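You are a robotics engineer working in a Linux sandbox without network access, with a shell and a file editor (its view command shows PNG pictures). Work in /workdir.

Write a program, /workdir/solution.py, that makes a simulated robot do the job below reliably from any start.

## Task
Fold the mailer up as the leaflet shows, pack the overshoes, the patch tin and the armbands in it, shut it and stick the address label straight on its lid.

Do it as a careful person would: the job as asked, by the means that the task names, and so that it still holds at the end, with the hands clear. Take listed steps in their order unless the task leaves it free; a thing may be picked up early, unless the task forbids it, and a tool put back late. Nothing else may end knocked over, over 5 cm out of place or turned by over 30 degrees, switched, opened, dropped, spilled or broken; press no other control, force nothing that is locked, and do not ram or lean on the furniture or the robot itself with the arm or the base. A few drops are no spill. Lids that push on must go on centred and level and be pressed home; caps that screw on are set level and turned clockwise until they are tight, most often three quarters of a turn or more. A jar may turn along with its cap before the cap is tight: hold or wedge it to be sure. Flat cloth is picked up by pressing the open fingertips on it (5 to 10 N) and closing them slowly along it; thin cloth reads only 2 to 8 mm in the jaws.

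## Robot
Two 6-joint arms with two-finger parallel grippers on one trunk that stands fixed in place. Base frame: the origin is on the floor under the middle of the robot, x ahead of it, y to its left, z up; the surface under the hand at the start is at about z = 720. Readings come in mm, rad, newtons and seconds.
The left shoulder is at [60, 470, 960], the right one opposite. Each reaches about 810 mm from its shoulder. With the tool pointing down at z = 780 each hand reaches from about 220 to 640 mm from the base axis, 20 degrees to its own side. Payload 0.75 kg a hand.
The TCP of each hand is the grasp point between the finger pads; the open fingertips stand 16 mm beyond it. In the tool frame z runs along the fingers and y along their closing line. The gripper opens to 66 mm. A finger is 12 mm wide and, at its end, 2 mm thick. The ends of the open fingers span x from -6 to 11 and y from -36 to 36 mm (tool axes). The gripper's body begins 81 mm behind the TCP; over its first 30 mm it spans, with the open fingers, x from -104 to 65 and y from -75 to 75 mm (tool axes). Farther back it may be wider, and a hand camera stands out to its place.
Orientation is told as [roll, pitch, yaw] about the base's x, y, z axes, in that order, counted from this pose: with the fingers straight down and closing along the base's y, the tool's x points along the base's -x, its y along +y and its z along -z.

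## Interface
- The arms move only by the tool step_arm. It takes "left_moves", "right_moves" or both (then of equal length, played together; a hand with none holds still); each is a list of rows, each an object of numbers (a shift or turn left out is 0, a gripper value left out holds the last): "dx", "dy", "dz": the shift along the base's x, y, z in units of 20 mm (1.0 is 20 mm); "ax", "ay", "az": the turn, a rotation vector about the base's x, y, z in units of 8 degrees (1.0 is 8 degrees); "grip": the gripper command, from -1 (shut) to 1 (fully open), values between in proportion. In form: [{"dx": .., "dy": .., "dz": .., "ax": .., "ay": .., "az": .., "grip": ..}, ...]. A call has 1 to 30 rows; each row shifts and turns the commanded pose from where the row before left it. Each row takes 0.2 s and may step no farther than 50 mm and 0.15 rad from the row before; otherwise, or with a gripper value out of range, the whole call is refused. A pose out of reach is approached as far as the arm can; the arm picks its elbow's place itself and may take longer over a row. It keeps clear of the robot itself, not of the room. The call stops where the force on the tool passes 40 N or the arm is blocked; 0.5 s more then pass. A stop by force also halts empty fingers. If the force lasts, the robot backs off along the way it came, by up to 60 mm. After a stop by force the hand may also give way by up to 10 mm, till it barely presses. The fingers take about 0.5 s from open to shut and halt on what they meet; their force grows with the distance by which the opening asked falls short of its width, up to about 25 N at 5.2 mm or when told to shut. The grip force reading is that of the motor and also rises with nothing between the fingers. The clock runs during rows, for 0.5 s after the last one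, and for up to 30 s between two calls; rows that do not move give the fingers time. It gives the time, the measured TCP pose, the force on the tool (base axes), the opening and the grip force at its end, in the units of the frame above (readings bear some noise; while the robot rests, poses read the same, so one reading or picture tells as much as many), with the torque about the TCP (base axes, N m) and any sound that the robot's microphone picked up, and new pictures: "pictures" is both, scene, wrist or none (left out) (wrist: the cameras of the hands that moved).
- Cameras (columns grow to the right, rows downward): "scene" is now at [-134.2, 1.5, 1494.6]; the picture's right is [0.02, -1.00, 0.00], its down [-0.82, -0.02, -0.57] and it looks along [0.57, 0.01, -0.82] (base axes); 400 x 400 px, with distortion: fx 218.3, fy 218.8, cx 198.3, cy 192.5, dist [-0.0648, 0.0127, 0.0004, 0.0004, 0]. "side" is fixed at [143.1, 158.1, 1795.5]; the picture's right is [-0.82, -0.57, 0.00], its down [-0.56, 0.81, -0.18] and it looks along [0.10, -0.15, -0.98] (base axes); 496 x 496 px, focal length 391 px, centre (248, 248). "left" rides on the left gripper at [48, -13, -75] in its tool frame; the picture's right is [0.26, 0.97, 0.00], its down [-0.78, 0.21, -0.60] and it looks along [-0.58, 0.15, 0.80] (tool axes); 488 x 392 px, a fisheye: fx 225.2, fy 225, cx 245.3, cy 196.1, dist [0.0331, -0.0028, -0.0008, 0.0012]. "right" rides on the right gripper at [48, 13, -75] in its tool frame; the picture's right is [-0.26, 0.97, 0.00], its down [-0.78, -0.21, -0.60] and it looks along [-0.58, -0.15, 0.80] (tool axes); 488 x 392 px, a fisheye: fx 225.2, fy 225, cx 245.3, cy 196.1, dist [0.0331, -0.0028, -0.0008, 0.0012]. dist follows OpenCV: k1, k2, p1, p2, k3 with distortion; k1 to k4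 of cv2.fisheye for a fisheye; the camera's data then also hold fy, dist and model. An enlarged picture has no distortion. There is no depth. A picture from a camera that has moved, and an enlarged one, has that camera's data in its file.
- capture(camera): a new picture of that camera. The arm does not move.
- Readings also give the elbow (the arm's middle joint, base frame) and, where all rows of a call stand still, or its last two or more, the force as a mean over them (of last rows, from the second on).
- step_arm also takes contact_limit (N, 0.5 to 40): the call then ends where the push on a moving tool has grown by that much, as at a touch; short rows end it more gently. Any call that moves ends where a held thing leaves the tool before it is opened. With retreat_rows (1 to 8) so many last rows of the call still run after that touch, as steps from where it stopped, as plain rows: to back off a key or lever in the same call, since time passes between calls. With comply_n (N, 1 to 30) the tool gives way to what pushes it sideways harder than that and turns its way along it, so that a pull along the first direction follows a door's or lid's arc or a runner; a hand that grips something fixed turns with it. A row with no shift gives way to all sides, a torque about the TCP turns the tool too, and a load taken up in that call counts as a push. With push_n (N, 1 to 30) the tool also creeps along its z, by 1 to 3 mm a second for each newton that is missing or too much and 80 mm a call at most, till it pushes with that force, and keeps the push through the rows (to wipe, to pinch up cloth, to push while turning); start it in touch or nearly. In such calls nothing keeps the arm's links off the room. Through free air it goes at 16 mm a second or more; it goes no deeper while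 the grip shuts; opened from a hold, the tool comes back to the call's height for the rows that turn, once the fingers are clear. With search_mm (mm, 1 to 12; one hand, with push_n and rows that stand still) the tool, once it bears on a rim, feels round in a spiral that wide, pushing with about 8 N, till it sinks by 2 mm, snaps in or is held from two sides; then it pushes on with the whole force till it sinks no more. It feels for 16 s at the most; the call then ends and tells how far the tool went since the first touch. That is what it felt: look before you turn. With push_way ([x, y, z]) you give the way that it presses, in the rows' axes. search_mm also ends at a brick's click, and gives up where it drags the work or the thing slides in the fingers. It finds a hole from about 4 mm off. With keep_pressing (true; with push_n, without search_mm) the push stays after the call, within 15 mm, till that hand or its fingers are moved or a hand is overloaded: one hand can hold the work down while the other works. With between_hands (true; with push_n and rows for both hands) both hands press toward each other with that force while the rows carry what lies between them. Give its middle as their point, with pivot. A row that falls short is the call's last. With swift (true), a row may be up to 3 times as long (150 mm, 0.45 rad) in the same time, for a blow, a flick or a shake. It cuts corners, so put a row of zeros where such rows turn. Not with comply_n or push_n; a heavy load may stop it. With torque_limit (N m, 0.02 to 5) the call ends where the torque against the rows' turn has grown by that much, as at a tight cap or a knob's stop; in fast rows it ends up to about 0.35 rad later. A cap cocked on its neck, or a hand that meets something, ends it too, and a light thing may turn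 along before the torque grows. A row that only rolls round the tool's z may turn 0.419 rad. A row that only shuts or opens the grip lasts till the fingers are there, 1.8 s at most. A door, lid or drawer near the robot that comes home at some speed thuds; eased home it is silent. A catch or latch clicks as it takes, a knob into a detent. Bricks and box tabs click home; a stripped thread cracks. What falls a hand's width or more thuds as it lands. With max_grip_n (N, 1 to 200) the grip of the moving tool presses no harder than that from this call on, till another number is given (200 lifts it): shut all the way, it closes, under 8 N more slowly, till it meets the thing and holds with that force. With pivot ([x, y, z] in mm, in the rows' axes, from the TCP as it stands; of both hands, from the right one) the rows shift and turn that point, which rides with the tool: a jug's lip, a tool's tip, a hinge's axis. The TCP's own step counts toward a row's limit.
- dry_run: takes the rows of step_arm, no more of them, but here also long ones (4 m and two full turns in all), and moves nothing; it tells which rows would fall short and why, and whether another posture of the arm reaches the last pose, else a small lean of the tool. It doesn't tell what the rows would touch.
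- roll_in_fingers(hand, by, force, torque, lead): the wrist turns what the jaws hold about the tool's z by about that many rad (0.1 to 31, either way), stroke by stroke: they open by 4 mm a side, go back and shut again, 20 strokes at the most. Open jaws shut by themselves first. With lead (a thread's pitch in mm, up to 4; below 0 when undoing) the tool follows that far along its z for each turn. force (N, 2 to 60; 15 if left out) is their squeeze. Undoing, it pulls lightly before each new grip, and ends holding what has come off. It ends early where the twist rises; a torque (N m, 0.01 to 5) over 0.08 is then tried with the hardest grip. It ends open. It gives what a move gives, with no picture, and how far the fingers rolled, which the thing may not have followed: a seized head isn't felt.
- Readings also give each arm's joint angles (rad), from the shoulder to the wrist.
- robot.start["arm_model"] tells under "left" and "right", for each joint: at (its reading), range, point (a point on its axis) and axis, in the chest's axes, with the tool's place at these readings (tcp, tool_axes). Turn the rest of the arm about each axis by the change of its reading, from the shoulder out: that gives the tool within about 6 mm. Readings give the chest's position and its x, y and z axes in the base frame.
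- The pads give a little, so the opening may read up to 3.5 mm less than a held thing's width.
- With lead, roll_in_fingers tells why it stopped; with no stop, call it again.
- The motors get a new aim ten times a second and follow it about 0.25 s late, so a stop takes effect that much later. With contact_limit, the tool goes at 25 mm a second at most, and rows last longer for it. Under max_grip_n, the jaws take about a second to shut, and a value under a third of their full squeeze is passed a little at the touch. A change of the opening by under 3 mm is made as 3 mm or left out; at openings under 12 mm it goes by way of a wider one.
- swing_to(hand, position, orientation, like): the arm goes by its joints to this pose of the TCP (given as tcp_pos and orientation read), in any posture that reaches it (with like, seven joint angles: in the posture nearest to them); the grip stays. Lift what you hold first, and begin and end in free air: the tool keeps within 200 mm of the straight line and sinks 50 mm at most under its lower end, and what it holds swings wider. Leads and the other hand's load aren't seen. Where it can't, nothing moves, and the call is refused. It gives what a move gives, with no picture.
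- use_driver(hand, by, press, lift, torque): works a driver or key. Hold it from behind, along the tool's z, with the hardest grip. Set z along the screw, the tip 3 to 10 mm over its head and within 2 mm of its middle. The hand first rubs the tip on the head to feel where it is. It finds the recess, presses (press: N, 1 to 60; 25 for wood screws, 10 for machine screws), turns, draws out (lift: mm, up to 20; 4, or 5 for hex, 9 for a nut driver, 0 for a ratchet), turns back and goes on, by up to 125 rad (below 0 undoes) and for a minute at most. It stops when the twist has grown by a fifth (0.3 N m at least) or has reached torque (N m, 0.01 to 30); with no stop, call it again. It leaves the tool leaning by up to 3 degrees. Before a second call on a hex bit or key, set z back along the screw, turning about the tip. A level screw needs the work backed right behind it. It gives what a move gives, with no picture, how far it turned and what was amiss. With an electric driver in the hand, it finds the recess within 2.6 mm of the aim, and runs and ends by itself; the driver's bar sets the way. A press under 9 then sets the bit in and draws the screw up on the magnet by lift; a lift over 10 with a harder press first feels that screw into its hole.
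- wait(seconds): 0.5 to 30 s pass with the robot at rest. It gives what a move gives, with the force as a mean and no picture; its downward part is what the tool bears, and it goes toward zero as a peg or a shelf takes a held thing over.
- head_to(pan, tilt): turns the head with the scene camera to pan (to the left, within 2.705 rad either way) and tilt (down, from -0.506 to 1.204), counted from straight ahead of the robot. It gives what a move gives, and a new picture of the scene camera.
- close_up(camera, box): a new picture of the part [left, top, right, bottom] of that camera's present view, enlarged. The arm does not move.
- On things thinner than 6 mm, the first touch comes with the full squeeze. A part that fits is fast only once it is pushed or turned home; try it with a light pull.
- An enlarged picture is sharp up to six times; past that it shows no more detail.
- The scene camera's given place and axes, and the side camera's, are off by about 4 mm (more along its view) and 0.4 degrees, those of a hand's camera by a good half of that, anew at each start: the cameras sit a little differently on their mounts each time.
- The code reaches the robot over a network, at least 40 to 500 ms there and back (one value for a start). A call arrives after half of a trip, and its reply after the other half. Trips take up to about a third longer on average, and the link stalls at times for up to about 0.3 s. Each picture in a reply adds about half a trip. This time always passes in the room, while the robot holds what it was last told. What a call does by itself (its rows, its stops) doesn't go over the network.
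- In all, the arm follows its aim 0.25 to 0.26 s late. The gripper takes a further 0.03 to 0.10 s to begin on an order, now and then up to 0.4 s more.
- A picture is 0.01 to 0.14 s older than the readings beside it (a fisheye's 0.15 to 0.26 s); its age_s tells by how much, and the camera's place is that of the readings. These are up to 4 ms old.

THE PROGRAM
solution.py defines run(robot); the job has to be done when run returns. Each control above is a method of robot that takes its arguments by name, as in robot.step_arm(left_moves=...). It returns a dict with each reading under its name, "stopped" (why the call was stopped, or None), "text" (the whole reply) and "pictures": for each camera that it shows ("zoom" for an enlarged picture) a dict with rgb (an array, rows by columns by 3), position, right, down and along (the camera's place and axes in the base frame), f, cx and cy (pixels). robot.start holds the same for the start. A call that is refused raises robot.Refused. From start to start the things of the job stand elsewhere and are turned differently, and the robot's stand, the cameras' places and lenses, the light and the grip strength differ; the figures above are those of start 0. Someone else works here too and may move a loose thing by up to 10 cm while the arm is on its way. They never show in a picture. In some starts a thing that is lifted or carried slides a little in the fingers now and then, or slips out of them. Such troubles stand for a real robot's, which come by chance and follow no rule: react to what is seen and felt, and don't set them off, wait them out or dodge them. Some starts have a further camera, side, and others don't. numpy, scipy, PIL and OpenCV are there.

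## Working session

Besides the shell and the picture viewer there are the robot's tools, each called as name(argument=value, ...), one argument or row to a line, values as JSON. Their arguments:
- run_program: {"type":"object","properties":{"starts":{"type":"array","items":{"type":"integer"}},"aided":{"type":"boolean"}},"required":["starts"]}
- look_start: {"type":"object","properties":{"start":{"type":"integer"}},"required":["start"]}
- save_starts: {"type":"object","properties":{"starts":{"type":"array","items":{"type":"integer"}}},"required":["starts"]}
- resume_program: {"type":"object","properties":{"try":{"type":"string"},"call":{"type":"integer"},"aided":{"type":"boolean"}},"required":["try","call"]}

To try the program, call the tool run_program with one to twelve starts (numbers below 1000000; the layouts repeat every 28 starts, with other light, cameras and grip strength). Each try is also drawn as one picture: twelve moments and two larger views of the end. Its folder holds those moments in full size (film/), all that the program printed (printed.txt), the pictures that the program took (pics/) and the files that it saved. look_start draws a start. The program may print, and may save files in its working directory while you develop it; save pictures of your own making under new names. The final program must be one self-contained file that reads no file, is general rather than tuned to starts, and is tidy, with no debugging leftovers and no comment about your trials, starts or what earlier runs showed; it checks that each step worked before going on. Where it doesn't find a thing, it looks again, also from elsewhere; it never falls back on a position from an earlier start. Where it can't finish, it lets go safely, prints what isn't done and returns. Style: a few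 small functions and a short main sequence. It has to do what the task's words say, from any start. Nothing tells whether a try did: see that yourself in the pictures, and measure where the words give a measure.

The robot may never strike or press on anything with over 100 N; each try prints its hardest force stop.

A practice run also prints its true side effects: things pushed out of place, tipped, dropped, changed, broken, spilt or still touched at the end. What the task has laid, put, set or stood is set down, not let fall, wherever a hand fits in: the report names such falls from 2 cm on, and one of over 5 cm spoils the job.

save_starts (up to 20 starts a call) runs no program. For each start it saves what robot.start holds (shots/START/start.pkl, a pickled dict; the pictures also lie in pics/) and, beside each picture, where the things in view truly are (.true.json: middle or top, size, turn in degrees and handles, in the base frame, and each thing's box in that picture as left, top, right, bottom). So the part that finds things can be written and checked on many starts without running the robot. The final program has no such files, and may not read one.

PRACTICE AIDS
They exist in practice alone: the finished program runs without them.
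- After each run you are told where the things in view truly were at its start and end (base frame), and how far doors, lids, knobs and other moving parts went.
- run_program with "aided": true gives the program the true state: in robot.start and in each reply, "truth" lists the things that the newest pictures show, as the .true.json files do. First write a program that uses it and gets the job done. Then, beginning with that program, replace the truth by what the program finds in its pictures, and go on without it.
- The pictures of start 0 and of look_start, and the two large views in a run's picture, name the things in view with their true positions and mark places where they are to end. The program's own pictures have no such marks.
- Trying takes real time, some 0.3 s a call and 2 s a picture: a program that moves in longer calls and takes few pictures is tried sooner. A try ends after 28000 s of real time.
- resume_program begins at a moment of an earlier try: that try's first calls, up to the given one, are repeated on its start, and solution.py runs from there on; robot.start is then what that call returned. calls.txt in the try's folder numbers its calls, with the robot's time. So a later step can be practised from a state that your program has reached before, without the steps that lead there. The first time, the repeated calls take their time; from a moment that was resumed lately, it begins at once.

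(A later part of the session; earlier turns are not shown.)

View /workdir/runs/120_start2039/film.png

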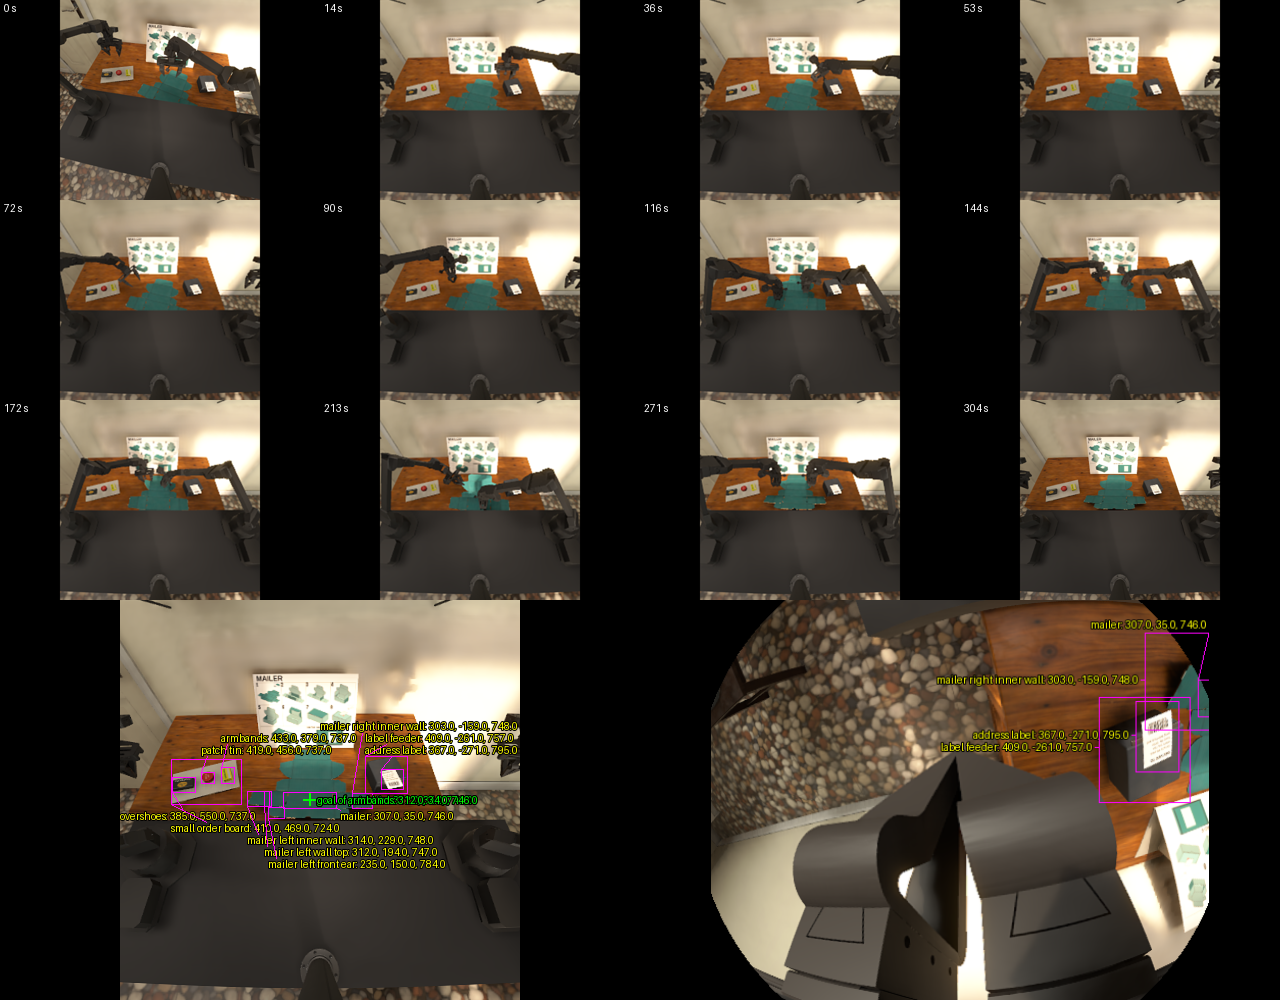

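```bash
cd /workdir && cat src/f_fold.py
```

```text
# ---------------------------------------------------------------- the front and back wall and their ears

def lay_straight(rig):
    """Turn the flat blank to face the robot, with room for a finger beside its left wing."""
    fingers = [(-185, 165), (-185, 195)]
    goal = best_place(rig, vec(302, 0, -90), (0, 16), np.vstack([footprint(rig), fingers]))
    for _ in range(4):
        if rig.blank[0] > 286 and np.all(np.abs(rig.blank - goal) < [18, 15, 5]):
            return
        drag(rig, goal)
        look(rig)
    raise Trouble("the flat mailer cannot be slid into place")


def on_wing(rig, back, fold, depth=25):
    """Pose of the left fingertips round the lid's left wing."""
    p, R = on_panel("right wing", {"back": back, "right wing": fold}, 82.3 + depth, 178)
    return spot(rig, "left", p, R @ rot_z(np.radians(np.interp(back, *WING_SWIVEL))) @ tool(90, 90, 180))


WING_SWIVEL = ((0, 10, 55), (0, 0, 31))


def raise_back_wall(rig):
    """Pry the lid's left wing up, take it in the jaws and raise the back wall by it."""
    def under(u, z):
        return spot(rig, "left", (u, 178, z), (90, 50, 180), 1)

    rig.grip(left=60)
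    rig.swing(left=spot(rig, "left", (145, 180, 70), (90, 12, 0), -1))
    hold(rig, "right", 30, 180, (70, 33, 70), 14)
    look(rig)
    pry(rig, "left wing", 180, 44)
    rig.move(left=spot(rig, "left", (155, 170, 130), (90, 25, 0), -1))
    rig.swing(left=under(165, 90))
    rig.move(left=[under(152, 15), under(148, 4)])
    rig.work(left=under(104, 3))
    lift(rig, "right")
    rig.angles["left wing"] = 35
    hold(rig, "right", 20, -2, (0, 8, -90))
    look(rig)
    rig.work(step=5, jaws={"left": 14}, left=on_wing(rig, 0, 44))
    pinch(rig, "left", "wing")
    rig.move(step=10, free=False, left=[on_wing(rig, b, 44 - 0.8 * b) for b in range(10, 81, 10)])
    rig.call("wait", seconds=6)
    rep(rig,'up','left')
    rig.move(step=10, free=False, left=[on_wing(rig, 68, -10), on_wing(rig, 55, 0)])
    rig.angles.update({"back": 55, "left wing": 0})
    leave(rig, "right", 20, 80)
    look(rig)


def retake_wing(rig):
    """Take the left wing from the side when the back wall is already half up."""
    def at(depth):
        return on_wing(rig, rig.angle("back"), rig.angle("left wing"), depth)

    rig.grip(left=36)
    approach(rig, lambda: {"left": shifted(at(110), vec(0, 0, 30))})
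    rig.move(step=12, left=[at(80), at(25)])
    pinch(rig, "left", "wing")
    rig.work(left=on_wing(rig, 55, 0))
    rig.angles["back"] = 55


def crease_back_wall(rig):
    """Draw the mailer away from the robot's deck by its wing, and bend the back wall so far over that it will stand upright."""
    place = best_place(rig, vec(385, 0, -90), (0, 0), footprint(rig))
    rig.move(step=8, free=False, left=taken_along(rig, on_wing(rig, 55, 0), route(rig, place)))
    rig.blank = place
    rep(rig,'carried','left')
    for a, force in ((70, 1), (85, 3), (100, 4), (115, 3), (130, 3), (140, 4)):
        rig.move(step=6, free=False, left=[pressing(on_wing(rig, b, min(0, (110 - b) / 3)), force) for b in (a - 7, a)])
        rep(rig,a,'left')
    last, force = on_wing(rig, 151, -14), 6
    for _ in range(5):
        rig.move(step=4, free=False, left=pressing(last, force))
        rig.call("wait", seconds=1.5)
        force = np.clip(force + 0.7 * rig.miss("left")[2], 0, 14)
        rep(rig,(rig.miss("left"),force),'left')
    rig.move(step=10, free=False, left=[on_wing(rig, a, min(0, (110 - a) / 3)) for a in (135, 120, 105, 90)])
    rep(rig,'back','left')
    rig.grip(left=25)
    rig.angles["back"] = 88
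    rig.move(left=on_wing(rig, 90, 0, 85))
    leave(rig, "left", 0, 30)
    look(rig, "back", "left wing")


def stand_back_wall(rig):
    if rig.angle("back") < 40:
        lay_straight(rig)
        raise_back_wall(rig)
    else:
        retake_wing(rig)
    crease_back_wall(rig)
    need(rig, "back", 68)


def hold_base(rig):
    """Press the base down with the right hand, out of the way of the left and of the front wall."""
    hold(rig, "right", 32, -20, (80, 32, 175), 14)
    look(rig)


def lift_front_wall(rig):
    """Pry the left front ear up, take it in the jaws and lift the front wall by it."""
    def at(u, v, z, lean):
        return spot(rig, "left", (u, v, z), (90, lean, 0), -1)

    def ear(front, depth=13):
        p, R = on_panel("right front ear", {"front": front, "right front ear": 54}, 90 + depth, -99)
        return spot(rig, "left", p, R @ rot_z(np.radians(-0.6 * front)) @ tool(90, 90, 0))

    rig.grip(left=60)
    rig.swing(left=at(147, -80, 80, 12))
    hold(rig, "right", 20, -80, (90, 25, 0), 14)
    look(rig)
    pry(rig, "left front ear", -80, 48)
    rig.move(left=at(152, -88, 14, 40))
    rig.move(left=at(146, -90, 5, 40))
    rig.work(left=at(106, -99, 4, 38))
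    lift(rig, "right")
    hold_base(rig)
    rig.work(step=5, jaws={"left": 14}, left=ear(0))
    pinch(rig, "left", "ear")
    rep(rig,'pinched','left')
    rig.move(step=6, free=False, left=[pressing(ear(a), -4) for a in (12, 24, 36, 48, 58, 68)])
    rig.call("wait", seconds=4)
    rep(rig,'lifted','left')
    rig.move(free=False, left=[ear(a) for a in (56, 44, 32)])
    rig.grip(left=25)
    rig.angles.update({"front": 22, "left front ear": 25})
    rig.move(left=ear(35, 80))
    look(rig, "front", "left front ear")


def raise_front_wall(rig):
    """Get a finger under the lifted front wall and push it upright."""
    def edge(d, z, opening=None):
        return spot(rig, "left", (44, -54 - d, z), (70, 16, -90), -1, opening)

    rig.grip(left=60)
    rig.swing(left=edge(70, 90))
    rig.move(left=[edge(70, 35), edge(70, 7)])
    rig.work(step=5, left=[edge(57, 8), edge(44, 24), edge(30, 37)])
    rig.work(step=5, jaws={"left": 40}, left=[edge(14, 45, 53), edge(0, 48, 46), edge(-14, 47, 40)])
    rig.call("wait", seconds=3)
    rep(rig,'up','left',-1)
    rig.move(left=[edge(20, 50), edge(50, 50), edge(50, 90)])
    rig.angles["front"] = 52
    leave(rig, "right", 20, 80)
    look(rig, "front")


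def stand_front_wall(rig):
    if rig.angle("front") < 14:
        lift_front_wall(rig)
        need(rig, "front", 14)
    else:
        hold_base(rig)
    raise_front_wall(rig)
    need(rig, "front", 30)


# the fingertips' way round an ear: the wall's and the ear's angle, their place on the ear, and their aim
EAR_WAYS = {
    "back": ((84, -35, 46, 40, (104, 30, 130)), (85, 0, 44, 38, (80, 30, 82)), (86, 35, 43, 34, (75, 29, 88)), (85, 70, 42, 30, (70, 37, 79)),
             (80, 105, 41, 28, (69, 48, 62)), (72, 135, 40, 28, (67, 56, 63)), (67, 158, 40, 28, (67, 59, 60))),
    "front": tuple((88, angle, 41, height, (100, 9, 180)) for angle, height in (
        (-30, 38), (0, 34), (35, 30), (70, 28), (105, 28), (135, 28), (152, 28)))}


def on_ear(rig, hand, wall, tilt, angle, radius, height, aim):
    """Pose of the fingertips on the outer face of an ear."""
    name, v = f"right {wall} ear", (54 + height) * (1 if wall == "back" else -1)
    return spot(rig, hand, on_panel(name, {wall: tilt, name: angle}, 90 + radius, v, -6)[0], aim)


def fold_ear(rig, hand, wall):
    """Swing an ear round its crease and keep it there for a while."""
    way = [on_ear(rig, hand, wall, *w) for w in EAR_WAYS[wall]]
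    over = [on_ear(rig, hand, wall, tilt, angle, 58, 66, aim) for tilt, angle, _, _, aim in EAR_WAYS[wall][2::-1]]
    rig.grip(**{hand: 0})
    rig.swing(**{hand: shifted(over[0], vec(0, 0, 50))})
    rig.move(step=15, **{hand: over + way[:1]})
    rig.work(step=8, **{hand: way[1:]})
    rig.call("wait", seconds=5)
    rep(rig,wall+' ear',hand)
    rig.move(step=12, **{hand: way[-2:1:-1] + [shifted(over[0], vec(0, 0, 50))]})
    rig.angles[f"{hand} {wall} ear"] = 90
    look(rig, f"{hand} {wall} ear")
    need(rig, f"{hand} {wall} ear", 60)


def fold_back_ear(rig, hand):
    """Fold a back ear in while the other hand presses the base down and keeps the lid from tipping forward."""
    other = OTHER[hand]
    points, aim = ((60, -52, 140), (32, -40, 55), (25, -27, 20), (25, -15, 12), (25, -15, 5)), (90, 25, -90)
    rig.grip(**{other: 0})
    approach(rig, lambda: {other: spot(rig, other, points[0], aim)})
    way = [spot(rig, other, point, aim) for point in points]
    rig.move(step=12, **{other: way[1:4]})
    rig.move(step=6, free=False, **{other: pressing(way[4], 12)})
    look(rig)
    fold_ear(rig, hand, "back")
    leave(rig, hand, 20, 30)
    rig.move(step=10, **{other: way[3]})
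    rig.move(**{other: way[2::-1]})
    leave(rig, other)


def take_front_wall(rig, hand):
    """Straddle the front wall and shut the jaws, so that they stand it upright and hold the mailer by it."""
    def inner_tip(v, z, opening):
        return spot(rig, hand, (36, v, z), (90, 14, -90), 1, opening)

    rig.grip(**{hand: 66})
    approach(rig, lambda: {hand: inner_tip(-40, 110, 66)})
    rig.move(**{hand: [inner_tip(-40, 60, 66), inner_tip(-42, 12, 66)]})
    rig.work(step=5, **{hand: pressing(inner_tip(-44, 4, 66), 4)})
    rig.work(step=3, jaws={hand: 12}, **{hand: pressing(inner_tip(-49, 4, 12), 4)})
    pinch(rig, hand, "front wall")
    rig.work(step=5, **{hand: pressing(inner_tip(-52.5, 4, 3), 10)})
    rig.angles["front"] = 90
    rep(rig,'taken',hand)


def carry(rig, hand, place, newtons):
    """Slide the mailer to a place with the hand that holds it, unless it is there already, and press it down."""
    def error():
        return np.max(np.abs(place - rig.blank) / [12, 10, 3])

    for _ in range(3):
        if error() > 1:
            way = taken_along(rig, rig.arms[hand].goal, [rig.blank, *route(rig, place)])
            rig.work(**{hand: [pressing(pose, 1) for pose in way] + [pressing(way[-1], newtons)]})
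            rig.blank = place
        look(rig)
        if error() <= 1:
            return
    if error() > 2:
        raise Trouble("the mailer cannot be slid into place")


def free_front_wall(rig, hand):
    """Ease a hand's push, open it and draw it out upward."""
    rig.work(**{hand: rig.arms[hand].pose()})
    rig.grip(**{hand: 66})
    lift(rig, hand, 100)
    leave(rig, hand)
```

```bash
cd /workdir && cat src/b_ctl.py
```

```text
# ---------------------------------------------------------------- moving the arms

class Arm:
    """One arm: where its fingertips truly are, and what to command so that they get to a goal."""

    def __init__(self, hand, reply):
        self.hand = hand
        self.set_errors(np.zeros(18))
        self.opening = 66.0
        self.q = np.delete(reply[hand + "_joint angles"], 2)
        self.command = (reply[hand + "_tcp_pos"] + vec(0, 0, 4), DOWN)
        self.drift = np.zeros(6)        # what the joints' commands are off by, learned in free motion
        self.bent = np.zeros(6)         # what they are ahead by in order to exert a force
        self.read(reply)
        self.aim = self.q
        self.goal = self.pose()
        self.sure = True                # whether the commanded pose is known exactly

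    def read(self, reply):
        tcp = np.array(reply[self.hand + "_tcp_pos"])
        R = Rotation.from_euler("xyz", reply[self.hand + "_orientation"]).as_matrix() @ DOWN
        told = np.delete(reply[self.hand + "_joint angles"], 2)
        fine = joints_for(self.hand, tcp, R, told)
        self.q = told if fine is None or np.abs(fine - told).max() > 0.02 else fine
        self.gap = reply[self.hand + "_opening"]
        self.force = np.array(reply[self.hand + "_force"])

    def set_errors(self, errors):
        """Joint offsets, shift and turn of the arm's foot, shift and turn of its camera (mm, degrees)."""
        self.offsets, self.mount = np.radians(errors[:6]), errors[12:]
        self.foot_turn = turn(np.radians(errors[9:12]))
        foot = vec(60, -470 * SIDE[self.hand], 960)
        self.foot_shift = errors[6:9] + foot - self.foot_turn @ foot

    def pose(self, q=None):
        """True place of the fingertips and true tool axes."""
        tcp, R = chain(self.hand, (self.q if q is None else q) + self.offsets)[:2]
        return self.foot_turn @ (tcp + R @ TIP) + self.foot_shift, self.foot_turn @ R

    def solve(self, p, R, near=None):
        """Joint readings that put the fingertips here, leant a little where the joints ask for it; None if out of reach."""
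        back = self.foot_turn.T
        q = joints_for(self.hand, back @ (p - R @ TIP - self.foot_shift), back @ R)
        if q is not None:
            q = q - self.offsets
            if np.all((q > LIMITS[0]) & (q < LIMITS[1])) and (near is None or np.abs(q - near).max() < 1.5):
                return q
        if near is None:
            out = unit((p - vec(60, -470 * SIDE[self.hand], 0)) * [1, 1, 0])
            near = q if q is not None else self.solve(p - 40 * out, R)

        def misfit(q):
            at, axes = self.pose(q)
            return np.r_[at - p, 10 * turn_of(axes @ R.T), 0.3 * (q - near)]

        if near is not None:
            fit = least_squares(misfit, np.clip(near, LIMITS[0] + 1e-3, LIMITS[1] - 1e-3), bounds=LIMITS, x_scale=0.1, max_nfev=25)
            if np.linalg.norm(fit.fun[:3]) < 1 and np.linalg.norm(fit.fun[3:6]) < 5:
                return fit.x

    def joints(self, pose, near=None):
        q = self.solve(*pose[:2], near)
        if q is None:
            raise Trouble(f"the {self.hand} hand cannot reach {pose[0].round()}")
        return q

    def forget_command(self):
        """After a stop the arm is told to stay about where it is."""
        self.command, self.goal, self.aim = chain(self.hand, self.q)[:2], self.pose(), self.q
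        self.drift, self.bent, self.sure = np.zeros(6), np.zeros(6), False

    def slack(self):
        """By how much each joint's command leads the joint."""
        told = joints_for(self.hand, *self.command, self.q)
        return np.zeros(6) if told is None else told - self.q - self.drift - self.bent

    def commands(self, path):
        """Command poses for a path of joint angles and fingertip forces: each joint is led by its friction and its load."""
        lead, before, out = np.clip(self.slack(), -FRICTION, FRICTION), self.q + self.bent, []
        for q, force in path:
            tcp, _, points, axes = chain(self.hand, q)
            give = np.cross(axes, tcp - points) / STIFFNESS[:, None]
            self.bent = give @ force
            bias = 5 * (give[:, :2] @ force[:2]) * [1, 0, 1, 1, 1, 1] + [0, force[2] < -1, 0, 0, 0, 0]
            lead = np.clip(lead + 12 * (q + self.bent - before) + bias, -FRICTION, FRICTION)
            before = q + self.bent
            out.append(chain(self.hand, before + lead + self.drift)[:2])
        self.lead, self.aim = lead, path[-1][0]
        return out

    def learn(self):
        """After a free motion: put what is left of the error down to the commands."""
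        slack = self.slack()
        sliding = np.abs(self.lead) > 0.99 * FRICTION
        extra = np.where(sliding, slack - self.lead, slack - np.clip(slack, -FRICTION, FRICTION))
        self.drift += 0.8 * np.clip(extra, -0.03, 0.03)


def load(pose):
    """The force that a pose is to be held with; a pose is a place, tool axes and perhaps a force."""
    return pose[2] if len(pose) > 2 else np.zeros(3)


def between(a, b, t):
    return a[0] + t * (b[0] - a[0]), turn(t * turn_of(b[1] @ a[1].T)) @ a[1], load(a) + t * (load(b) - load(a))


def apart(a, b):
    return np.linalg.norm(np.r_[b[0] - a[0], 1.3 * (load(b) - load(a))]), np.linalg.norm(turn_of(b[1] @ a[1].T))


class Rig:
    """The robot, moved by true fingertip poses."""

    def __init__(self, robot):
        self.robot = robot
        self.arms = {hand: Arm(hand, robot.start) for hand in SIDE}
        self.clicks = 0
        self.blank = None       # the mailer's place: x, y and yaw
        self.tray = None        # the place where it is to be packed and shut
        self.angles = {}        # how far its creases are folded
        self.taken = {}         # for a hand that carries something, the pose in which it took it
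        self.found = {}         # where each of the goods was last found

    def angle(self, crease):
        return self.angles.get(crease, 0.0)

    def call(self, name, **args):
        """Use a control of the robot and take in its readings."""
        try:
            reply = getattr(self.robot, name)(**args)
        except self.robot.Refused as why:
            raise Trouble(f"{name} was refused: {why}")
        self.clicks += sum(line.count("click") for line in reply["text"].splitlines() if line.startswith("heard"))
        if "left_tcp_pos" in reply:
            for arm in self.arms.values():
                arm.read(reply)
        return reply

    def send(self, rows, **args):
        """Play rows for some hands, and raise trouble if they do not run to their end."""
        reply = self.call("step_arm", **{hand + "_moves": own for hand, own in rows.items()}, **args)
        why = reply["stopped"]
        if why or "out of reach" in reply["text"]:
            for hand in SIDE if why else rows:
                self.arms[hand].forget_command()
            raise (CutShort if not why or "left the tool" in why else Trouble)(f"the arm was stopped: {why or 'out of reach'}")

    def play(self, paths, jaws={}):
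        """Send joint paths of equal length, one row for each point; jaws gives openings to reach on the way."""
        poses = {hand: self.arms[hand].commands(path) for hand, path in paths.items()}
        rows = {hand: [] for hand in paths}
        at = {hand: self.arms[hand].command for hand in paths}
        count = len(next(iter(poses.values())))
        for k in range(count):
            for hand, mm in jaws.items():
                self.arms[hand].opening += (mm - self.arms[hand].opening) / (count - k)
            gaps = [apart(at[hand], poses[hand][k]) for hand in paths]
            parts = int(max(max(d / 48, a / 0.145) for d, a in gaps)) + 1
            for hand in paths:
                shift, spin = poses[hand][k][0] - at[hand][0], turn_of(poses[hand][k][1] @ at[hand][1].T)
                values = np.r_[shift / 20 / parts, np.degrees(spin) / 8 / parts, self.arms[hand].opening / 33 - 1]
                rows[hand] += [dict(zip(("dx", "dy", "dz", "ax", "ay", "az", "grip"), values.tolist()))] * parts
                at[hand] = poses[hand][k]
        for k in range(0, len(next(iter(rows.values()))), 30):
            self.send({hand: own[k:k + 30] for hand, own in rows.items()})
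        for hand in paths:
            self.arms[hand].command = at[hand]

    def move(self, step=20.0, free=True, jaws={}, **ways):
        """Move hands along straight lines through fingertip poses; each hand gets equally many."""
        ways = {hand: [self.arms[hand].goal] + (w if isinstance(w, list) else [w]) for hand, w in ways.items()}
        paths = {hand: [] for hand in ways}
        for k in range(1, len(next(iter(ways.values())))):
            gaps = [apart(w[k - 1], w[k]) for w in ways.values()]
            n = int(max(max(d / step, a / min(0.13, step / 100)) for d, a in gaps)) + 1
            t = 0.0
            while t < 0.9999:
                now = {hand: paths[hand][-1][0] if paths[hand] else self.arms[hand].aim for hand in ways}
                for part in (1 / n, 0.5 / n, 0.25 / n):
                    later = min(1.0, t + part)
                    then = {hand: self.arms[hand].joints(between(w[k - 1], w[k], later), now[hand]) for hand, w in ways.items()}
                    if max(np.abs(then[hand] - now[hand]).max() for hand in ways) < 0.2:
                        break
                t = later
                for hand, w in ways.items():
                    paths[hand].append((then[hand], between(w[k - 1], w[k], t)[2]))
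        self.play(paths, jaws)
        for hand, w in ways.items():
            self.arms[hand].goal = w[-1]
            if free is True or (free and hand in free):
                self.arms[hand].learn()

    def work(self, step=8.0, jaws={}, **ways):
        """Move hands that are in touch with card; if that is cut short, go on from there and let the other hand hold on."""
        ways = {hand: w if isinstance(w, list) else [w] for hand, w in ways.items()}
        goals, lead = {hand: arm.goal for hand, arm in self.arms.items()}, next(iter(ways))
        for _ in range(4):
            try:
                return self.move(step, False, jaws, **ways)
            except CutShort:
                gaps = [apart(self.arms[lead].pose(), pose[:2])[0] for pose in ways[lead]]
                done = min(np.argmin(gaps) + 1, len(gaps) - 1)
                ways = {hand: ways.get(hand, [goals[hand]] * len(gaps))[done:] for hand in SIDE}
        raise Trouble("the arm does not get along")

    def pin_command(self, hand):
        """A stop leaves the commanded pose known only roughly; give it anew."""
        arm = self.arms[hand]
        if not arm.sure:
            tcp, R = chain(hand, arm.q)[:2]
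            self.call("swing_to", hand=hand, position=(tcp + [0, 0, 4]).tolist(),
                      orientation=Rotation.from_matrix(R @ DOWN).as_euler("xyz").tolist(), like=np.insert(arm.q, 2, 0).tolist())
            arm.command, arm.drift, arm.sure = (tcp + [0, 0, 4], R), np.zeros(6), True

    def swing(self, **goals):
        """Move hands through free air by their joints, with the wrist in its usual posture."""
        for hand in goals:
            self.pin_command(hand)
        ends = {hand: self.arms[hand].joints(goal) for hand, goal in goals.items()}
        n = int(max(np.max(np.abs(q - self.arms[hand].q) / [0.07, 0.07, 0.08, 0.13, 0.13, 0.13])
                    for hand, q in ends.items())) + 1
        self.play({hand: [(q, np.zeros(3)) for q in np.linspace(self.arms[hand].q, end, n + 1)[1:]] for hand, end in ends.items()})
        for hand, goal in goals.items():
            self.arms[hand].goal = goal
            self.arms[hand].learn()

    def miss(self, hand):
        return self.arms[hand].pose()[0] - self.arms[hand].goal[0]

    def settle(self, *hands, within=1.0, tries=4):
        """Correct free hands until they are at their goals."""
        for _ in range(tries):
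            off = [hand for hand in hands if np.linalg.norm(self.miss(hand)) > within]
            if not off:
                return
            self.move(**{hand: self.arms[hand].goal for hand in off})

    def grip(self, **openings):
        """Set the jaws' opening in mm with the arms at rest; jaws that pinch something let it go gently."""
        rows = {}
        for hand, mm in openings.items():
            arm = self.arms[hand]
            gently = [min(mm, arm.gap + more) for more in (1, 1, 4, 4, 8, 13)] if 0.8 < arm.gap < mm and arm.opening == 0 else []
            rows[hand], arm.opening = [{"grip": opening / 33 - 1} for opening in gently + [mm, mm]], mm
        goals = {hand: arm.goal for hand, arm in self.arms.items()}
        try:
            self.send(rows)
        except CutShort:
            self.work(**goals)
```

View /tmp/rev_end.png

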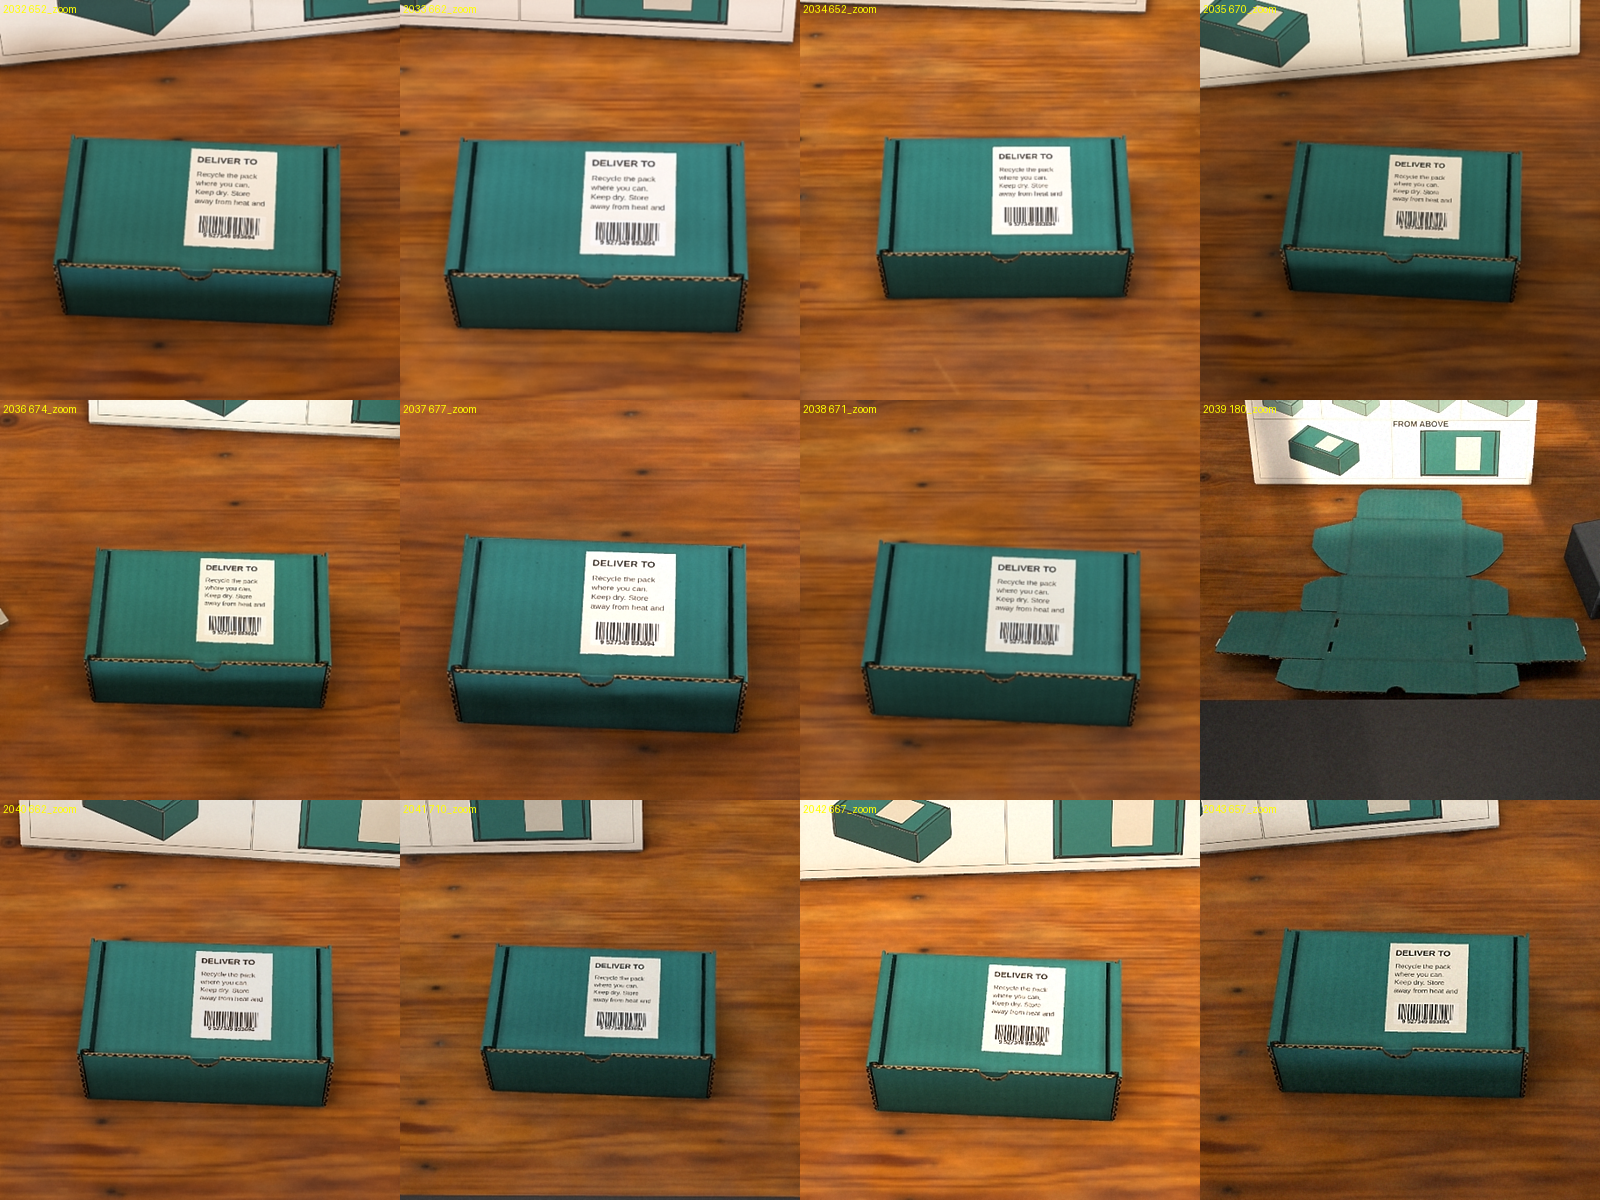

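View /tmp/rev_pack.png

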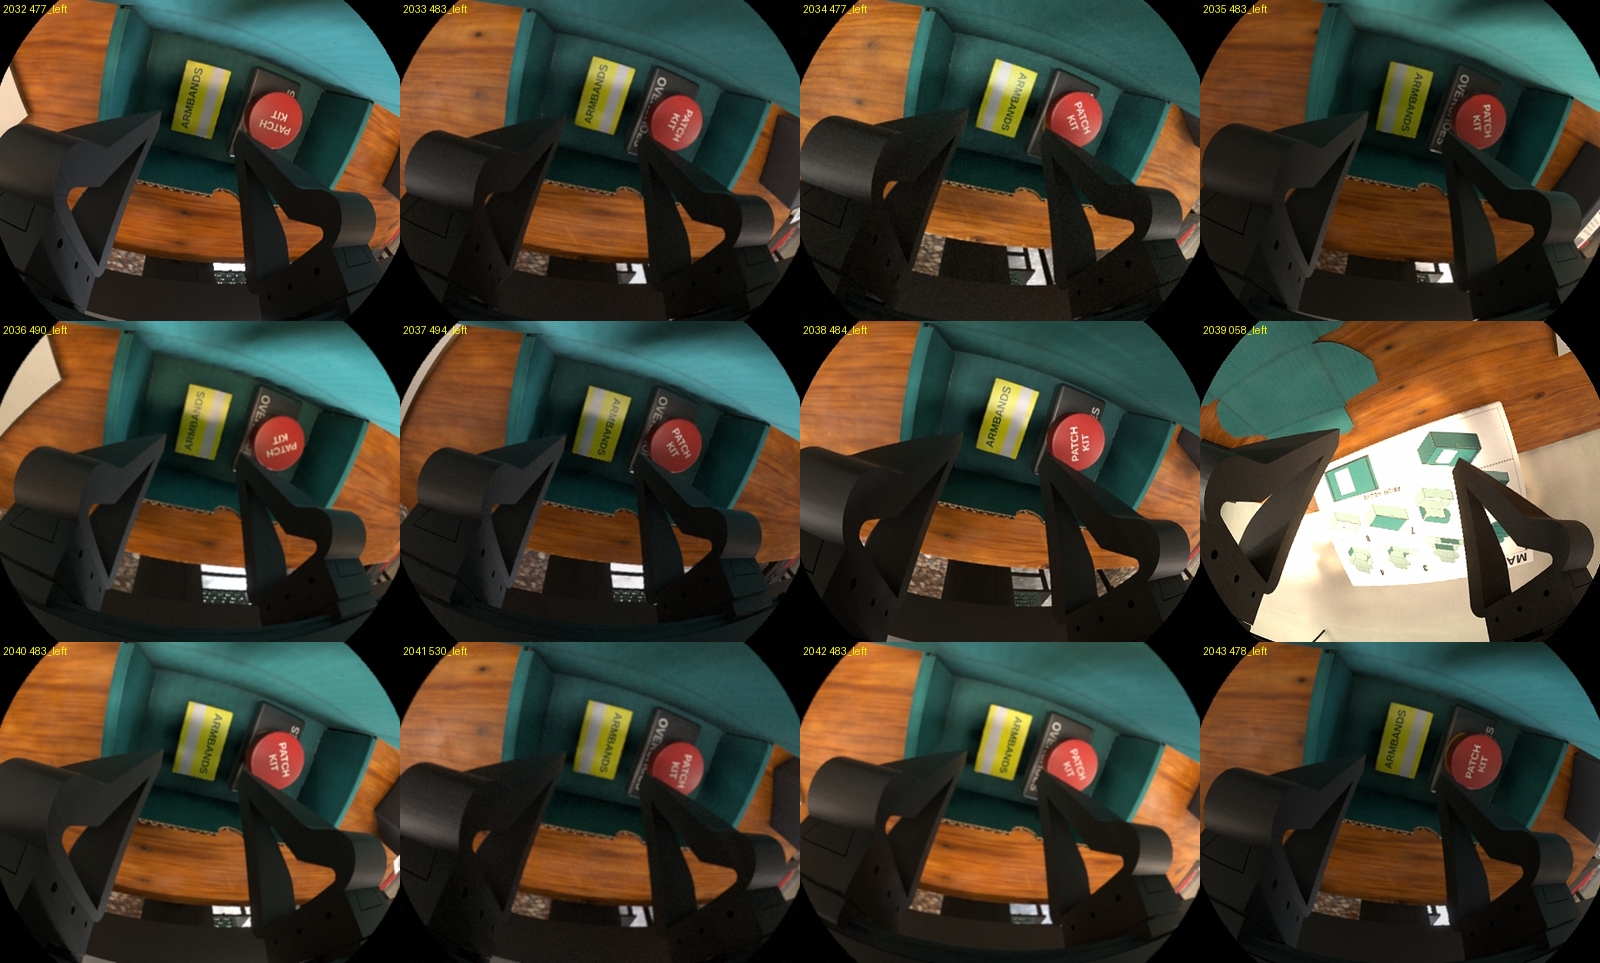

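```bash
cd /workdir && cat src/e_look.py
```

```text
# ---------------------------------------------------------------- seeing how the mailer stands

def cut_edges(name):
    """The sides of a panel that are cuts and not creases."""
    outline = np.array(PANELS[name][3], float)
    creases = [(point, axis) for own, (parent, point, axis, _) in PANELS.items() if parent and name in (own, parent)]
    sides = np.stack([outline, np.roll(outline, -1, 0)], 1)
    return sides[[all(np.abs((side - point) @ [axis[1], axis[0]]).max() > 0.1 for point, axis in creases) for side in sides]]


CUTS = {name: cut_edges(name).reshape(-1, 2) for name in PANELS}


def draw_mailer(pic, place, angles):
    """Where a picture would show the card's faces, at twice its size; cut edges show the card's core."""
    shapes = []
    for name, (p, R) in panel_poses(place_of(*place), angles).items():
        face, cuts = np.array(PANELS[name][3]) @ R[:, :2].T + p, CUTS[name] @ R[:, :2].T + p
        sight = face.mean(0) - pic["position"]
        shapes.append((sight @ pic["along"], len(face), np.vstack([face - MID * np.sign(sight @ R[:, 2]) * R[:, 2], cuts])))
    shapes.sort(key=lambda shape: -shape[0])
    pixels = np.round(16 * (2 * project(pic, np.vstack([shape[2] for shape in shapes])) + 0.5)).astype(np.int32)
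    image = np.zeros(2 * np.array(pic["rgb"].shape[:2]), np.uint8)
    for depth, corners, points in shapes:
        own, pixels = pixels[:len(points)], pixels[len(points):]
        cv2.polylines(image, list(own[corners:].reshape(-1, 2, 2)), False, 0, max(1, round(5 * pic["f"] / depth)), shift=4)
        cv2.fillPoly(image, [own[:corners]], 255, shift=4)
    return image


def as_seen_in(other, pic, image):
    """An image that belongs to another picture from the same place, redrawn for this picture."""
    rows, columns = np.indices(pic["rgb"].shape[:2])
    rays = np.stack([(columns - pic["cx"]) / pic["f"], (rows - pic["cy"]) / pic["f"], np.ones_like(rows)], -1)
    at = project(other, other["position"] + 1000 * rays @ np.array([pic[k] for k in AXES]))
    return cv2.remap(image, at.astype(np.float32), None, cv2.INTER_LINEAR)


def wood_level(pic):
    """How bright the table is in a picture."""
    rgb = smooth(pic)
    return np.percentile(np.r_[rgb[tealness(rgb) < -0.2][:, 0], 150], 60)


def is_tray(rig):
    return rig.angle("right inner") > 80


def card_in(rig, pic):
    """Where a picture shows card, and where it tells anything: not on the black arms or the leaflet's drawings."""
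    rgb, near = smooth(pic), np.ones((5, 5))
    teal, green = tealness(rgb), rgb[..., 1] - rgb[..., 0]
    card = np.uint8(teal > 0.07)
    edge = cv2.morphologyEx(card, cv2.MORPH_GRADIENT, near)
    card = np.where(edge, 2 * green > cv2.dilate(green, near) + cv2.erode(green, near), card)
    dark = (np.abs(teal + 0.02) < 0.11) & (rgb[..., 1] < 0.8 * wood_level(pic))
    hidden = cv2.dilate(cv2.morphologyEx(np.uint8(dark), cv2.MORPH_OPEN, near), near)
    if is_tray(rig):
        at, B = place_of(*rig.blank)
        middle = vec((-70, -47, 65), (70, -47, 65), (70, 47, 65), (-70, 47, 65), (70, -47, 30), (-70, -47, 30)) @ B.T + at
        cv2.fillConvexPoly(hidden, cv2.convexHull(np.int32(project(pic, middle))), 1)
    return np.float32(card), np.float32(1 - np.maximum(hidden, as_seen_in(rig.leaflet, pic, rig.drawings)))


class Sight:
    """A picture of the mailer, to be explained by its place and the angles of some of its creases."""

    def __init__(self, rig, pic, names):
        self.pic, self.names, self.angles = pic, names, rig.angles
        self.card, self.known = card_in(rig, pic)
        self.guess = np.r_[rig.blank, [rig.angle(name) for name in names]]
        self.spread = np.r_[20, 20, 8, [10] * len(names)]
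        self.pixel = (vec(*rig.blank[:2], TABLE) - pic["position"]) @ pic["along"] / pic["f"]

    def misfit(self, x, coarse):
        drawn = draw_mailer(self.pic, x[:3], {**self.angles, **dict(zip(self.names, x[3:]))})
        off = (cv2.resize(drawn, self.card.shape[::-1], interpolation=cv2.INTER_AREA) / np.float32(255) - self.card) * self.known
        off = cv2.GaussianBlur(cv2.resize(off, None, fx=1 / coarse, fy=1 / coarse, interpolation=cv2.INTER_AREA), (0, 0), 1.0)
        return np.r_[off.ravel() * np.float32(coarse * self.pixel / 3), np.float32((x - self.guess) / self.spread)]

    def cost(self, x, coarse=1):
        off = self.misfit(x, coarse)
        return off @ off

    def refine(self, x, levels, count):
        """Fit the first few values, from coarse to fine."""
        for coarse in levels:
            off = self.misfit(x, coarse)
            steps = np.diag(np.r_[1, 1, 0.4, [1.5] * len(self.names)])[:count] * coarse**0.7
            slope = np.stack([self.misfit(x + step, coarse) - self.misfit(x - step, coarse) for step in steps]) / 2
            for _ in range(3):
                x = x - np.clip(np.linalg.solve(slope @ slope.T, slope @ off), -4, 4) @ steps
                off = self.misfit(x, coarse)
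        return x

    def scan(self, x, k):
        """Try a crease at every angle."""
        return min((np.r_[x[:k], angle, x[k + 1:]] for angle in np.r_[x[k], -10:130:5]), key=lambda x: self.cost(x, 2))


def explain(rig, pic, unsure, reach):
    """Take the mailer's place, within a reach, and its angles from a picture; gives how much of it stays unexplained."""
    loose = [name for name in ("back", "front") if rig.angle(name) > 5]
    if is_tray(rig):
        loose = ["lid", "flap"] if rig.angle("lid") < 70 else []
    names = list(unsure) + [name for name in loose if name not in unsure]
    sight = Sight(rig, pic, names)
    shifts = [np.r_[x, y, yaw, [0] * len(names)] for x in range(-reach, reach + 1, 24) for y in range(-reach, reach + 1, 24)
              for yaw in range(-reach // 4, reach // 4 + 1, 10)]
    nearest = min(sight.guess + shifts, key=lambda x: sight.cost(x, 10))
    fits = []
    for x, levels in ((sight.guess, ()), (sight.guess, (8, 5)), (nearest, (20, 20, 10, 10, 5))):
        x = sight.refine(x, levels, 3)
        for k in range(len(unsure)):
            x = sight.scan(x, 3 + k)
        fits.append(sight.refine(x, (4, 2, 2), len(x)))
    x = sight.refine(min(fits, key=sight.cost), (1,), len(x))
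    rig.blank, rig.angles = x[:3], {**rig.angles, **dict(zip(names, x[3:]))}
    return sight.cost(x)


def mailer_picture(rig, margin):
    """An enlarged picture of the head's camera with all of the mailer in it."""
    poses = panel_poses(place_of(*rig.blank), rig.angles)
    points = np.vstack([np.array(PANELS[name][3]) @ R[:, :2].T + p for name, (p, R) in poses.items()])
    low, high = points.min(0), points.max(0)
    return scene_zoom(rig, (low + high) / 2, max(high - low) / 2 + margin)


def look(rig, *unsure):
    """See where the mailer is and how far these creases are folded; gives how far it is from where it was taken to be."""
    before, angles = rig.blank, rig.angles
    for reach in (0, 120, 0):
        last = rig.blank
        doubt = explain(rig, mailer_picture(rig, 45 + reach), unsure, reach)
        seen(rig, last, doubt, unsure)
        if doubt < 250 and np.linalg.norm(rig.blank - last) < 30:
            break
    if doubt > 600:
        rig.blank, rig.angles = before, angles
        raise Trouble("the mailer does not look as it should")
    return np.linalg.norm((rig.blank - before) * [1, 1, 2])


def need(rig, crease, least):
    """Make sure that a crease has been seen to stand at least at an angle."""
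    if rig.angle(crease) < least:
        raise Trouble(f"the {crease} crease stands at only {rig.angle(crease):.0f} degrees")


def approach(rig, poses):
    """Swing hands to poses that go with the mailer, and anew if it has been moved meanwhile."""
    for _ in range(4):
        rig.swing(**poses())
        if look(rig) < 15:
            return
    raise Trouble("the mailer does not keep still")


# ---------------------------------------------------------------- finding the other things

FEEDER_TOP = TABLE + 75
BOARD = TABLE + 9
DECK = vec(182, 0, 835)     # the front edge of the robot's own deck, which hides some of the table
UNDER_DECK = (DECK[0] - 100, 0, 0, 200, 1400)
LABEL_EDGES = rim(oblong(60, 80), 3.0)


def is_wood(rgb):
    return tealness(rgb) < -0.14


def is_pale(pic, rgb):
    return (np.abs(tealness(rgb) + 0.03) < 0.09) & (rgb[..., 2] > 0.75 * wood_level(pic))


def over_deck(pic, points):
    """Which points the head's camera sees over the deck."""
    ray, edge = points - pic["position"], DECK - pic["position"]
    return ray[..., 0] * edge[2] < (edge[0] + 8) * ray[..., 2]


def light_to_dark(deep, inner, outer, far):
    return (inner - outer)[..., 2] / 15 * (far[..., 2] < 0.75 * inner[..., 2]) * (np.abs(tealness(inner) + 0.03) < 0.12)


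def heading(R):
    return np.degrees(np.arctan2(R[1, 0], R[0, 0]))


def label_in(pic, points, yaws, droop=0.0):
    """The label's place on a level grid, by its edges; it may droop to its left. None if it does not show."""
    def pose(x):
        return vec(x[0], x[1], points[0, 0, 2]), rot_z(np.radians(x[2])) @ turn(np.radians([x[3], x[4], 0]))

    pale = cv2.morphologyEx(np.uint8(is_pale(pic, colours(pic, points))), cv2.MORPH_CLOSE, disc(4))
    place, match = search(points, 2.0 * pale - 1, oblong(60, 80), yaws, 8)
    x, _, count = fit_edges(lambda x: [(pic, *put(LABEL_EDGES, pose(x)))], np.r_[place, 0, -droop], [5, 5, 6] + [0.1 + droop / 4] * 2,
                            (12, 6, 3, 2), light_to_dark)
    note('label', x, round(match, 2), round(count / LABEL_EDGES.shape[1], 2))
    return x[:3] if match > 0.4 and count > 0.5 * LABEL_EDGES.shape[1] else None


def views_of(rig, hand, middle, half):
    """Pictures of a part of the table: from the head, then from two places of a hand."""
    yield scene_zoom(rig, middle, half)
    for aside in (70, -70):
        rig.grip(**{hand: 66})
        rig.swing(**{hand: (middle + [-50, aside, 190], tool(0, 0, 0))})
        pic = hand_look(rig, hand)
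        rig.swing(**{hand: REST[hand]})
        yield pic


def find_label(rig):
    """The place of the label on its feeder, with its free end toward the robot."""
    middle = vec(420, -330, FEEDER_TOP)
    for pic in views_of(rig, "right", middle, 290):
        place = label_in(pic, grid(middle, (230, 280), 2, FEEDER_TOP), range(-180, 0, 3))
        if place is not None:
            return place
    raise Trouble("the label is not to be seen")


def find_board(rig):
    middle = vec(430, 420, BOARD)
    pic, points = scene_zoom(rig, middle, 330), grid(middle, (280, 320), 4, BOARD)
    rgb = colours(pic, points)
    pale = cv2.morphologyEx(np.uint8(is_pale(pic, rgb)), cv2.MORPH_CLOSE, disc(9))
    return search(points, np.where(pale, 1.0, -1.0 * is_wood(rgb)), oblong(150, 270), range(0, 180, 3), 15)[0]


def find_leaflet(rig):
    """The middle of the strip of table behind the leaflet's foot; notes where its drawings show."""
    pic, points = scene_zoom(rig, vec(690, 40, 850), 470), grid((660, 40), (170, 480), 5, TABLE)
    card = cv2.dilate(draw_mailer(pic, rig.blank, rig.angles)[::2, ::2], disc(3))
    rig.leaflet, rig.drawings = pic, cv2.dilate(np.uint8((tealness(smooth(pic)) > 0.05) & (card == 0)), disc(2))
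    table = is_wood(colours(pic, points)) | (sample(card, project(pic, points)) > 0)
    return search(points, 1.0 - 2 * table, oblong(100, 420), range(-30, 31, 2), 25)[0]


def survey(rig):
    """Find the mailer, and what it and the hands have to keep clear of, each as x, y, yaw, length and width."""
    for pan in (0.0, 0.0, 0.15, -0.15):
        rig.blank = calibrate(rig, pan)
        if rig.blank is not None:
            break
    else:
        raise Trouble("the flat mailer is not to be seen")
    label = find_label(rig)
    at, B = place_of(*label)
    rig.obstacles = {"leaflet": (*find_leaflet(rig), 100, 420), "board": (*find_board(rig), 150, 270), "label": (*label, 60, 80),
                     "feeder": (*(at + 43 * B[:, 1])[:2], label[2], 120, 118)}
    rig.tray = best_place(rig, vec(390, 10, -90), (0, 0), vec((190, -70), (190, -30), (190, 10), (-120, 0)), 0)
    note(rig.obstacles, rig.tray)


def is_good(name, pic, rgb):
    """Where a thing's own colours show, on a grid of 2 mm; what the dark pack's rim encloses is print or glare."""
    r, g, b = np.moveaxis(rgb, -1, 0)
    if name == "patch tin":
        return (g < 0.68 * r) & (b > 0.72 * g) & (r > 0.4 * wood_level(pic))
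    if name == "armbands":
        return (g - b > 2.5 * np.abs(r - g)) & (b < 0.72 * g)
    around = cv2.morphologyEx(np.float32(np.nan_to_num(g)), cv2.MORPH_CLOSE, disc(2))
    dark = np.uint8((np.abs(tealness(rgb) + 0.03) < 0.11) & (g < np.maximum(0.58 * wood_level(pic), 0.85 * around)))
    body = binary_fill_holes(cv2.morphologyEx(dark, cv2.MORPH_CLOSE, disc(2)))
    logo = cv2.morphologyEx(np.uint8((g > 0.62 * r) & (g < 0.92 * r) & (b < 0.62 * g)), cv2.MORPH_OPEN, disc(2))
    logo &= body | cv2.morphologyEx(dark, cv2.MORPH_CLOSE, disc(10))
    return (body | (logo > 0)) & (cv2.dilate(logo, disc(26)) > 0)


def good_in(name, pic, points, yaws, frame=(np.zeros(3), np.eye(3))):
    """A thing's place on a grid of 2 mm that lies in a frame at half its height, and how well it fits."""
    length, width = GOODS[name][:2]
    own = seen = True
    for z in (-7, 7):
        level = (points + [0, 0, z]) @ frame[1].T + frame[0]
        rgb = np.where(("model" in pic or over_deck(pic, level)[..., None]), colours(pic, level), np.nan)
        seen = seen & np.isfinite(rgb[..., 0])
        mask = cv2.morphologyEx(np.uint8(binary_fill_holes(is_good(name, pic, rgb))), cv2.MORPH_OPEN, disc(1))
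        own = own & cv2.morphologyEx(mask, cv2.MORPH_CLOSE, disc(9), borderValue=0)
    round_one = 24 * np.stack([rot_z(a)[:2, 0] for a in np.linspace(0, 2 * np.pi, 24)])
    outline, yaws = (round_one, [0]) if length == width else (oblong(length, width), yaws)
    place, match = search(points, (2.0 * own - 1) * seen, outline, yaws, 10)
    return place, match * (4 * own.sum() > 0.3 * length * width)


def find_good(rig, name):
    middle = vec(420, 300, BOARD + 8)
    for pic in views_of(rig, "left", middle, 400):
        place, match = good_in(name, pic, grid(middle, (270, 390), 2, middle[2]), range(0, 180, 6))
        note('found', name, place, round(match, 2)); WRIST.append((name, pic, None, 0, place))
        if match > 0.25:
            return place
    raise Trouble(f"the {name} cannot be found")


def good_at_hand(rig, name, height):
    """The place of a thing whose middle is at a height, as the left hand sees it below or between its fingers, or None."""
    pic = hand_look(rig, "left")
    p, R = rig.arms["left"].pose()
    at, B = place_of(*p[:2], heading(R), height)
    place, match = good_in(name, pic, grid((0, 0), (100, 80), 2, 0), range(-90, 90, 2), (at, B))
    note('at hand', name, place, round(match, 2)); WRIST.append((name, pic, (at, B), rig.arms["left"].gap, place))
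    return np.r_[(at + B @ vec(*place[:2], 0))[:2], heading(R) + place[2]] if match >= 0.3 else None
```

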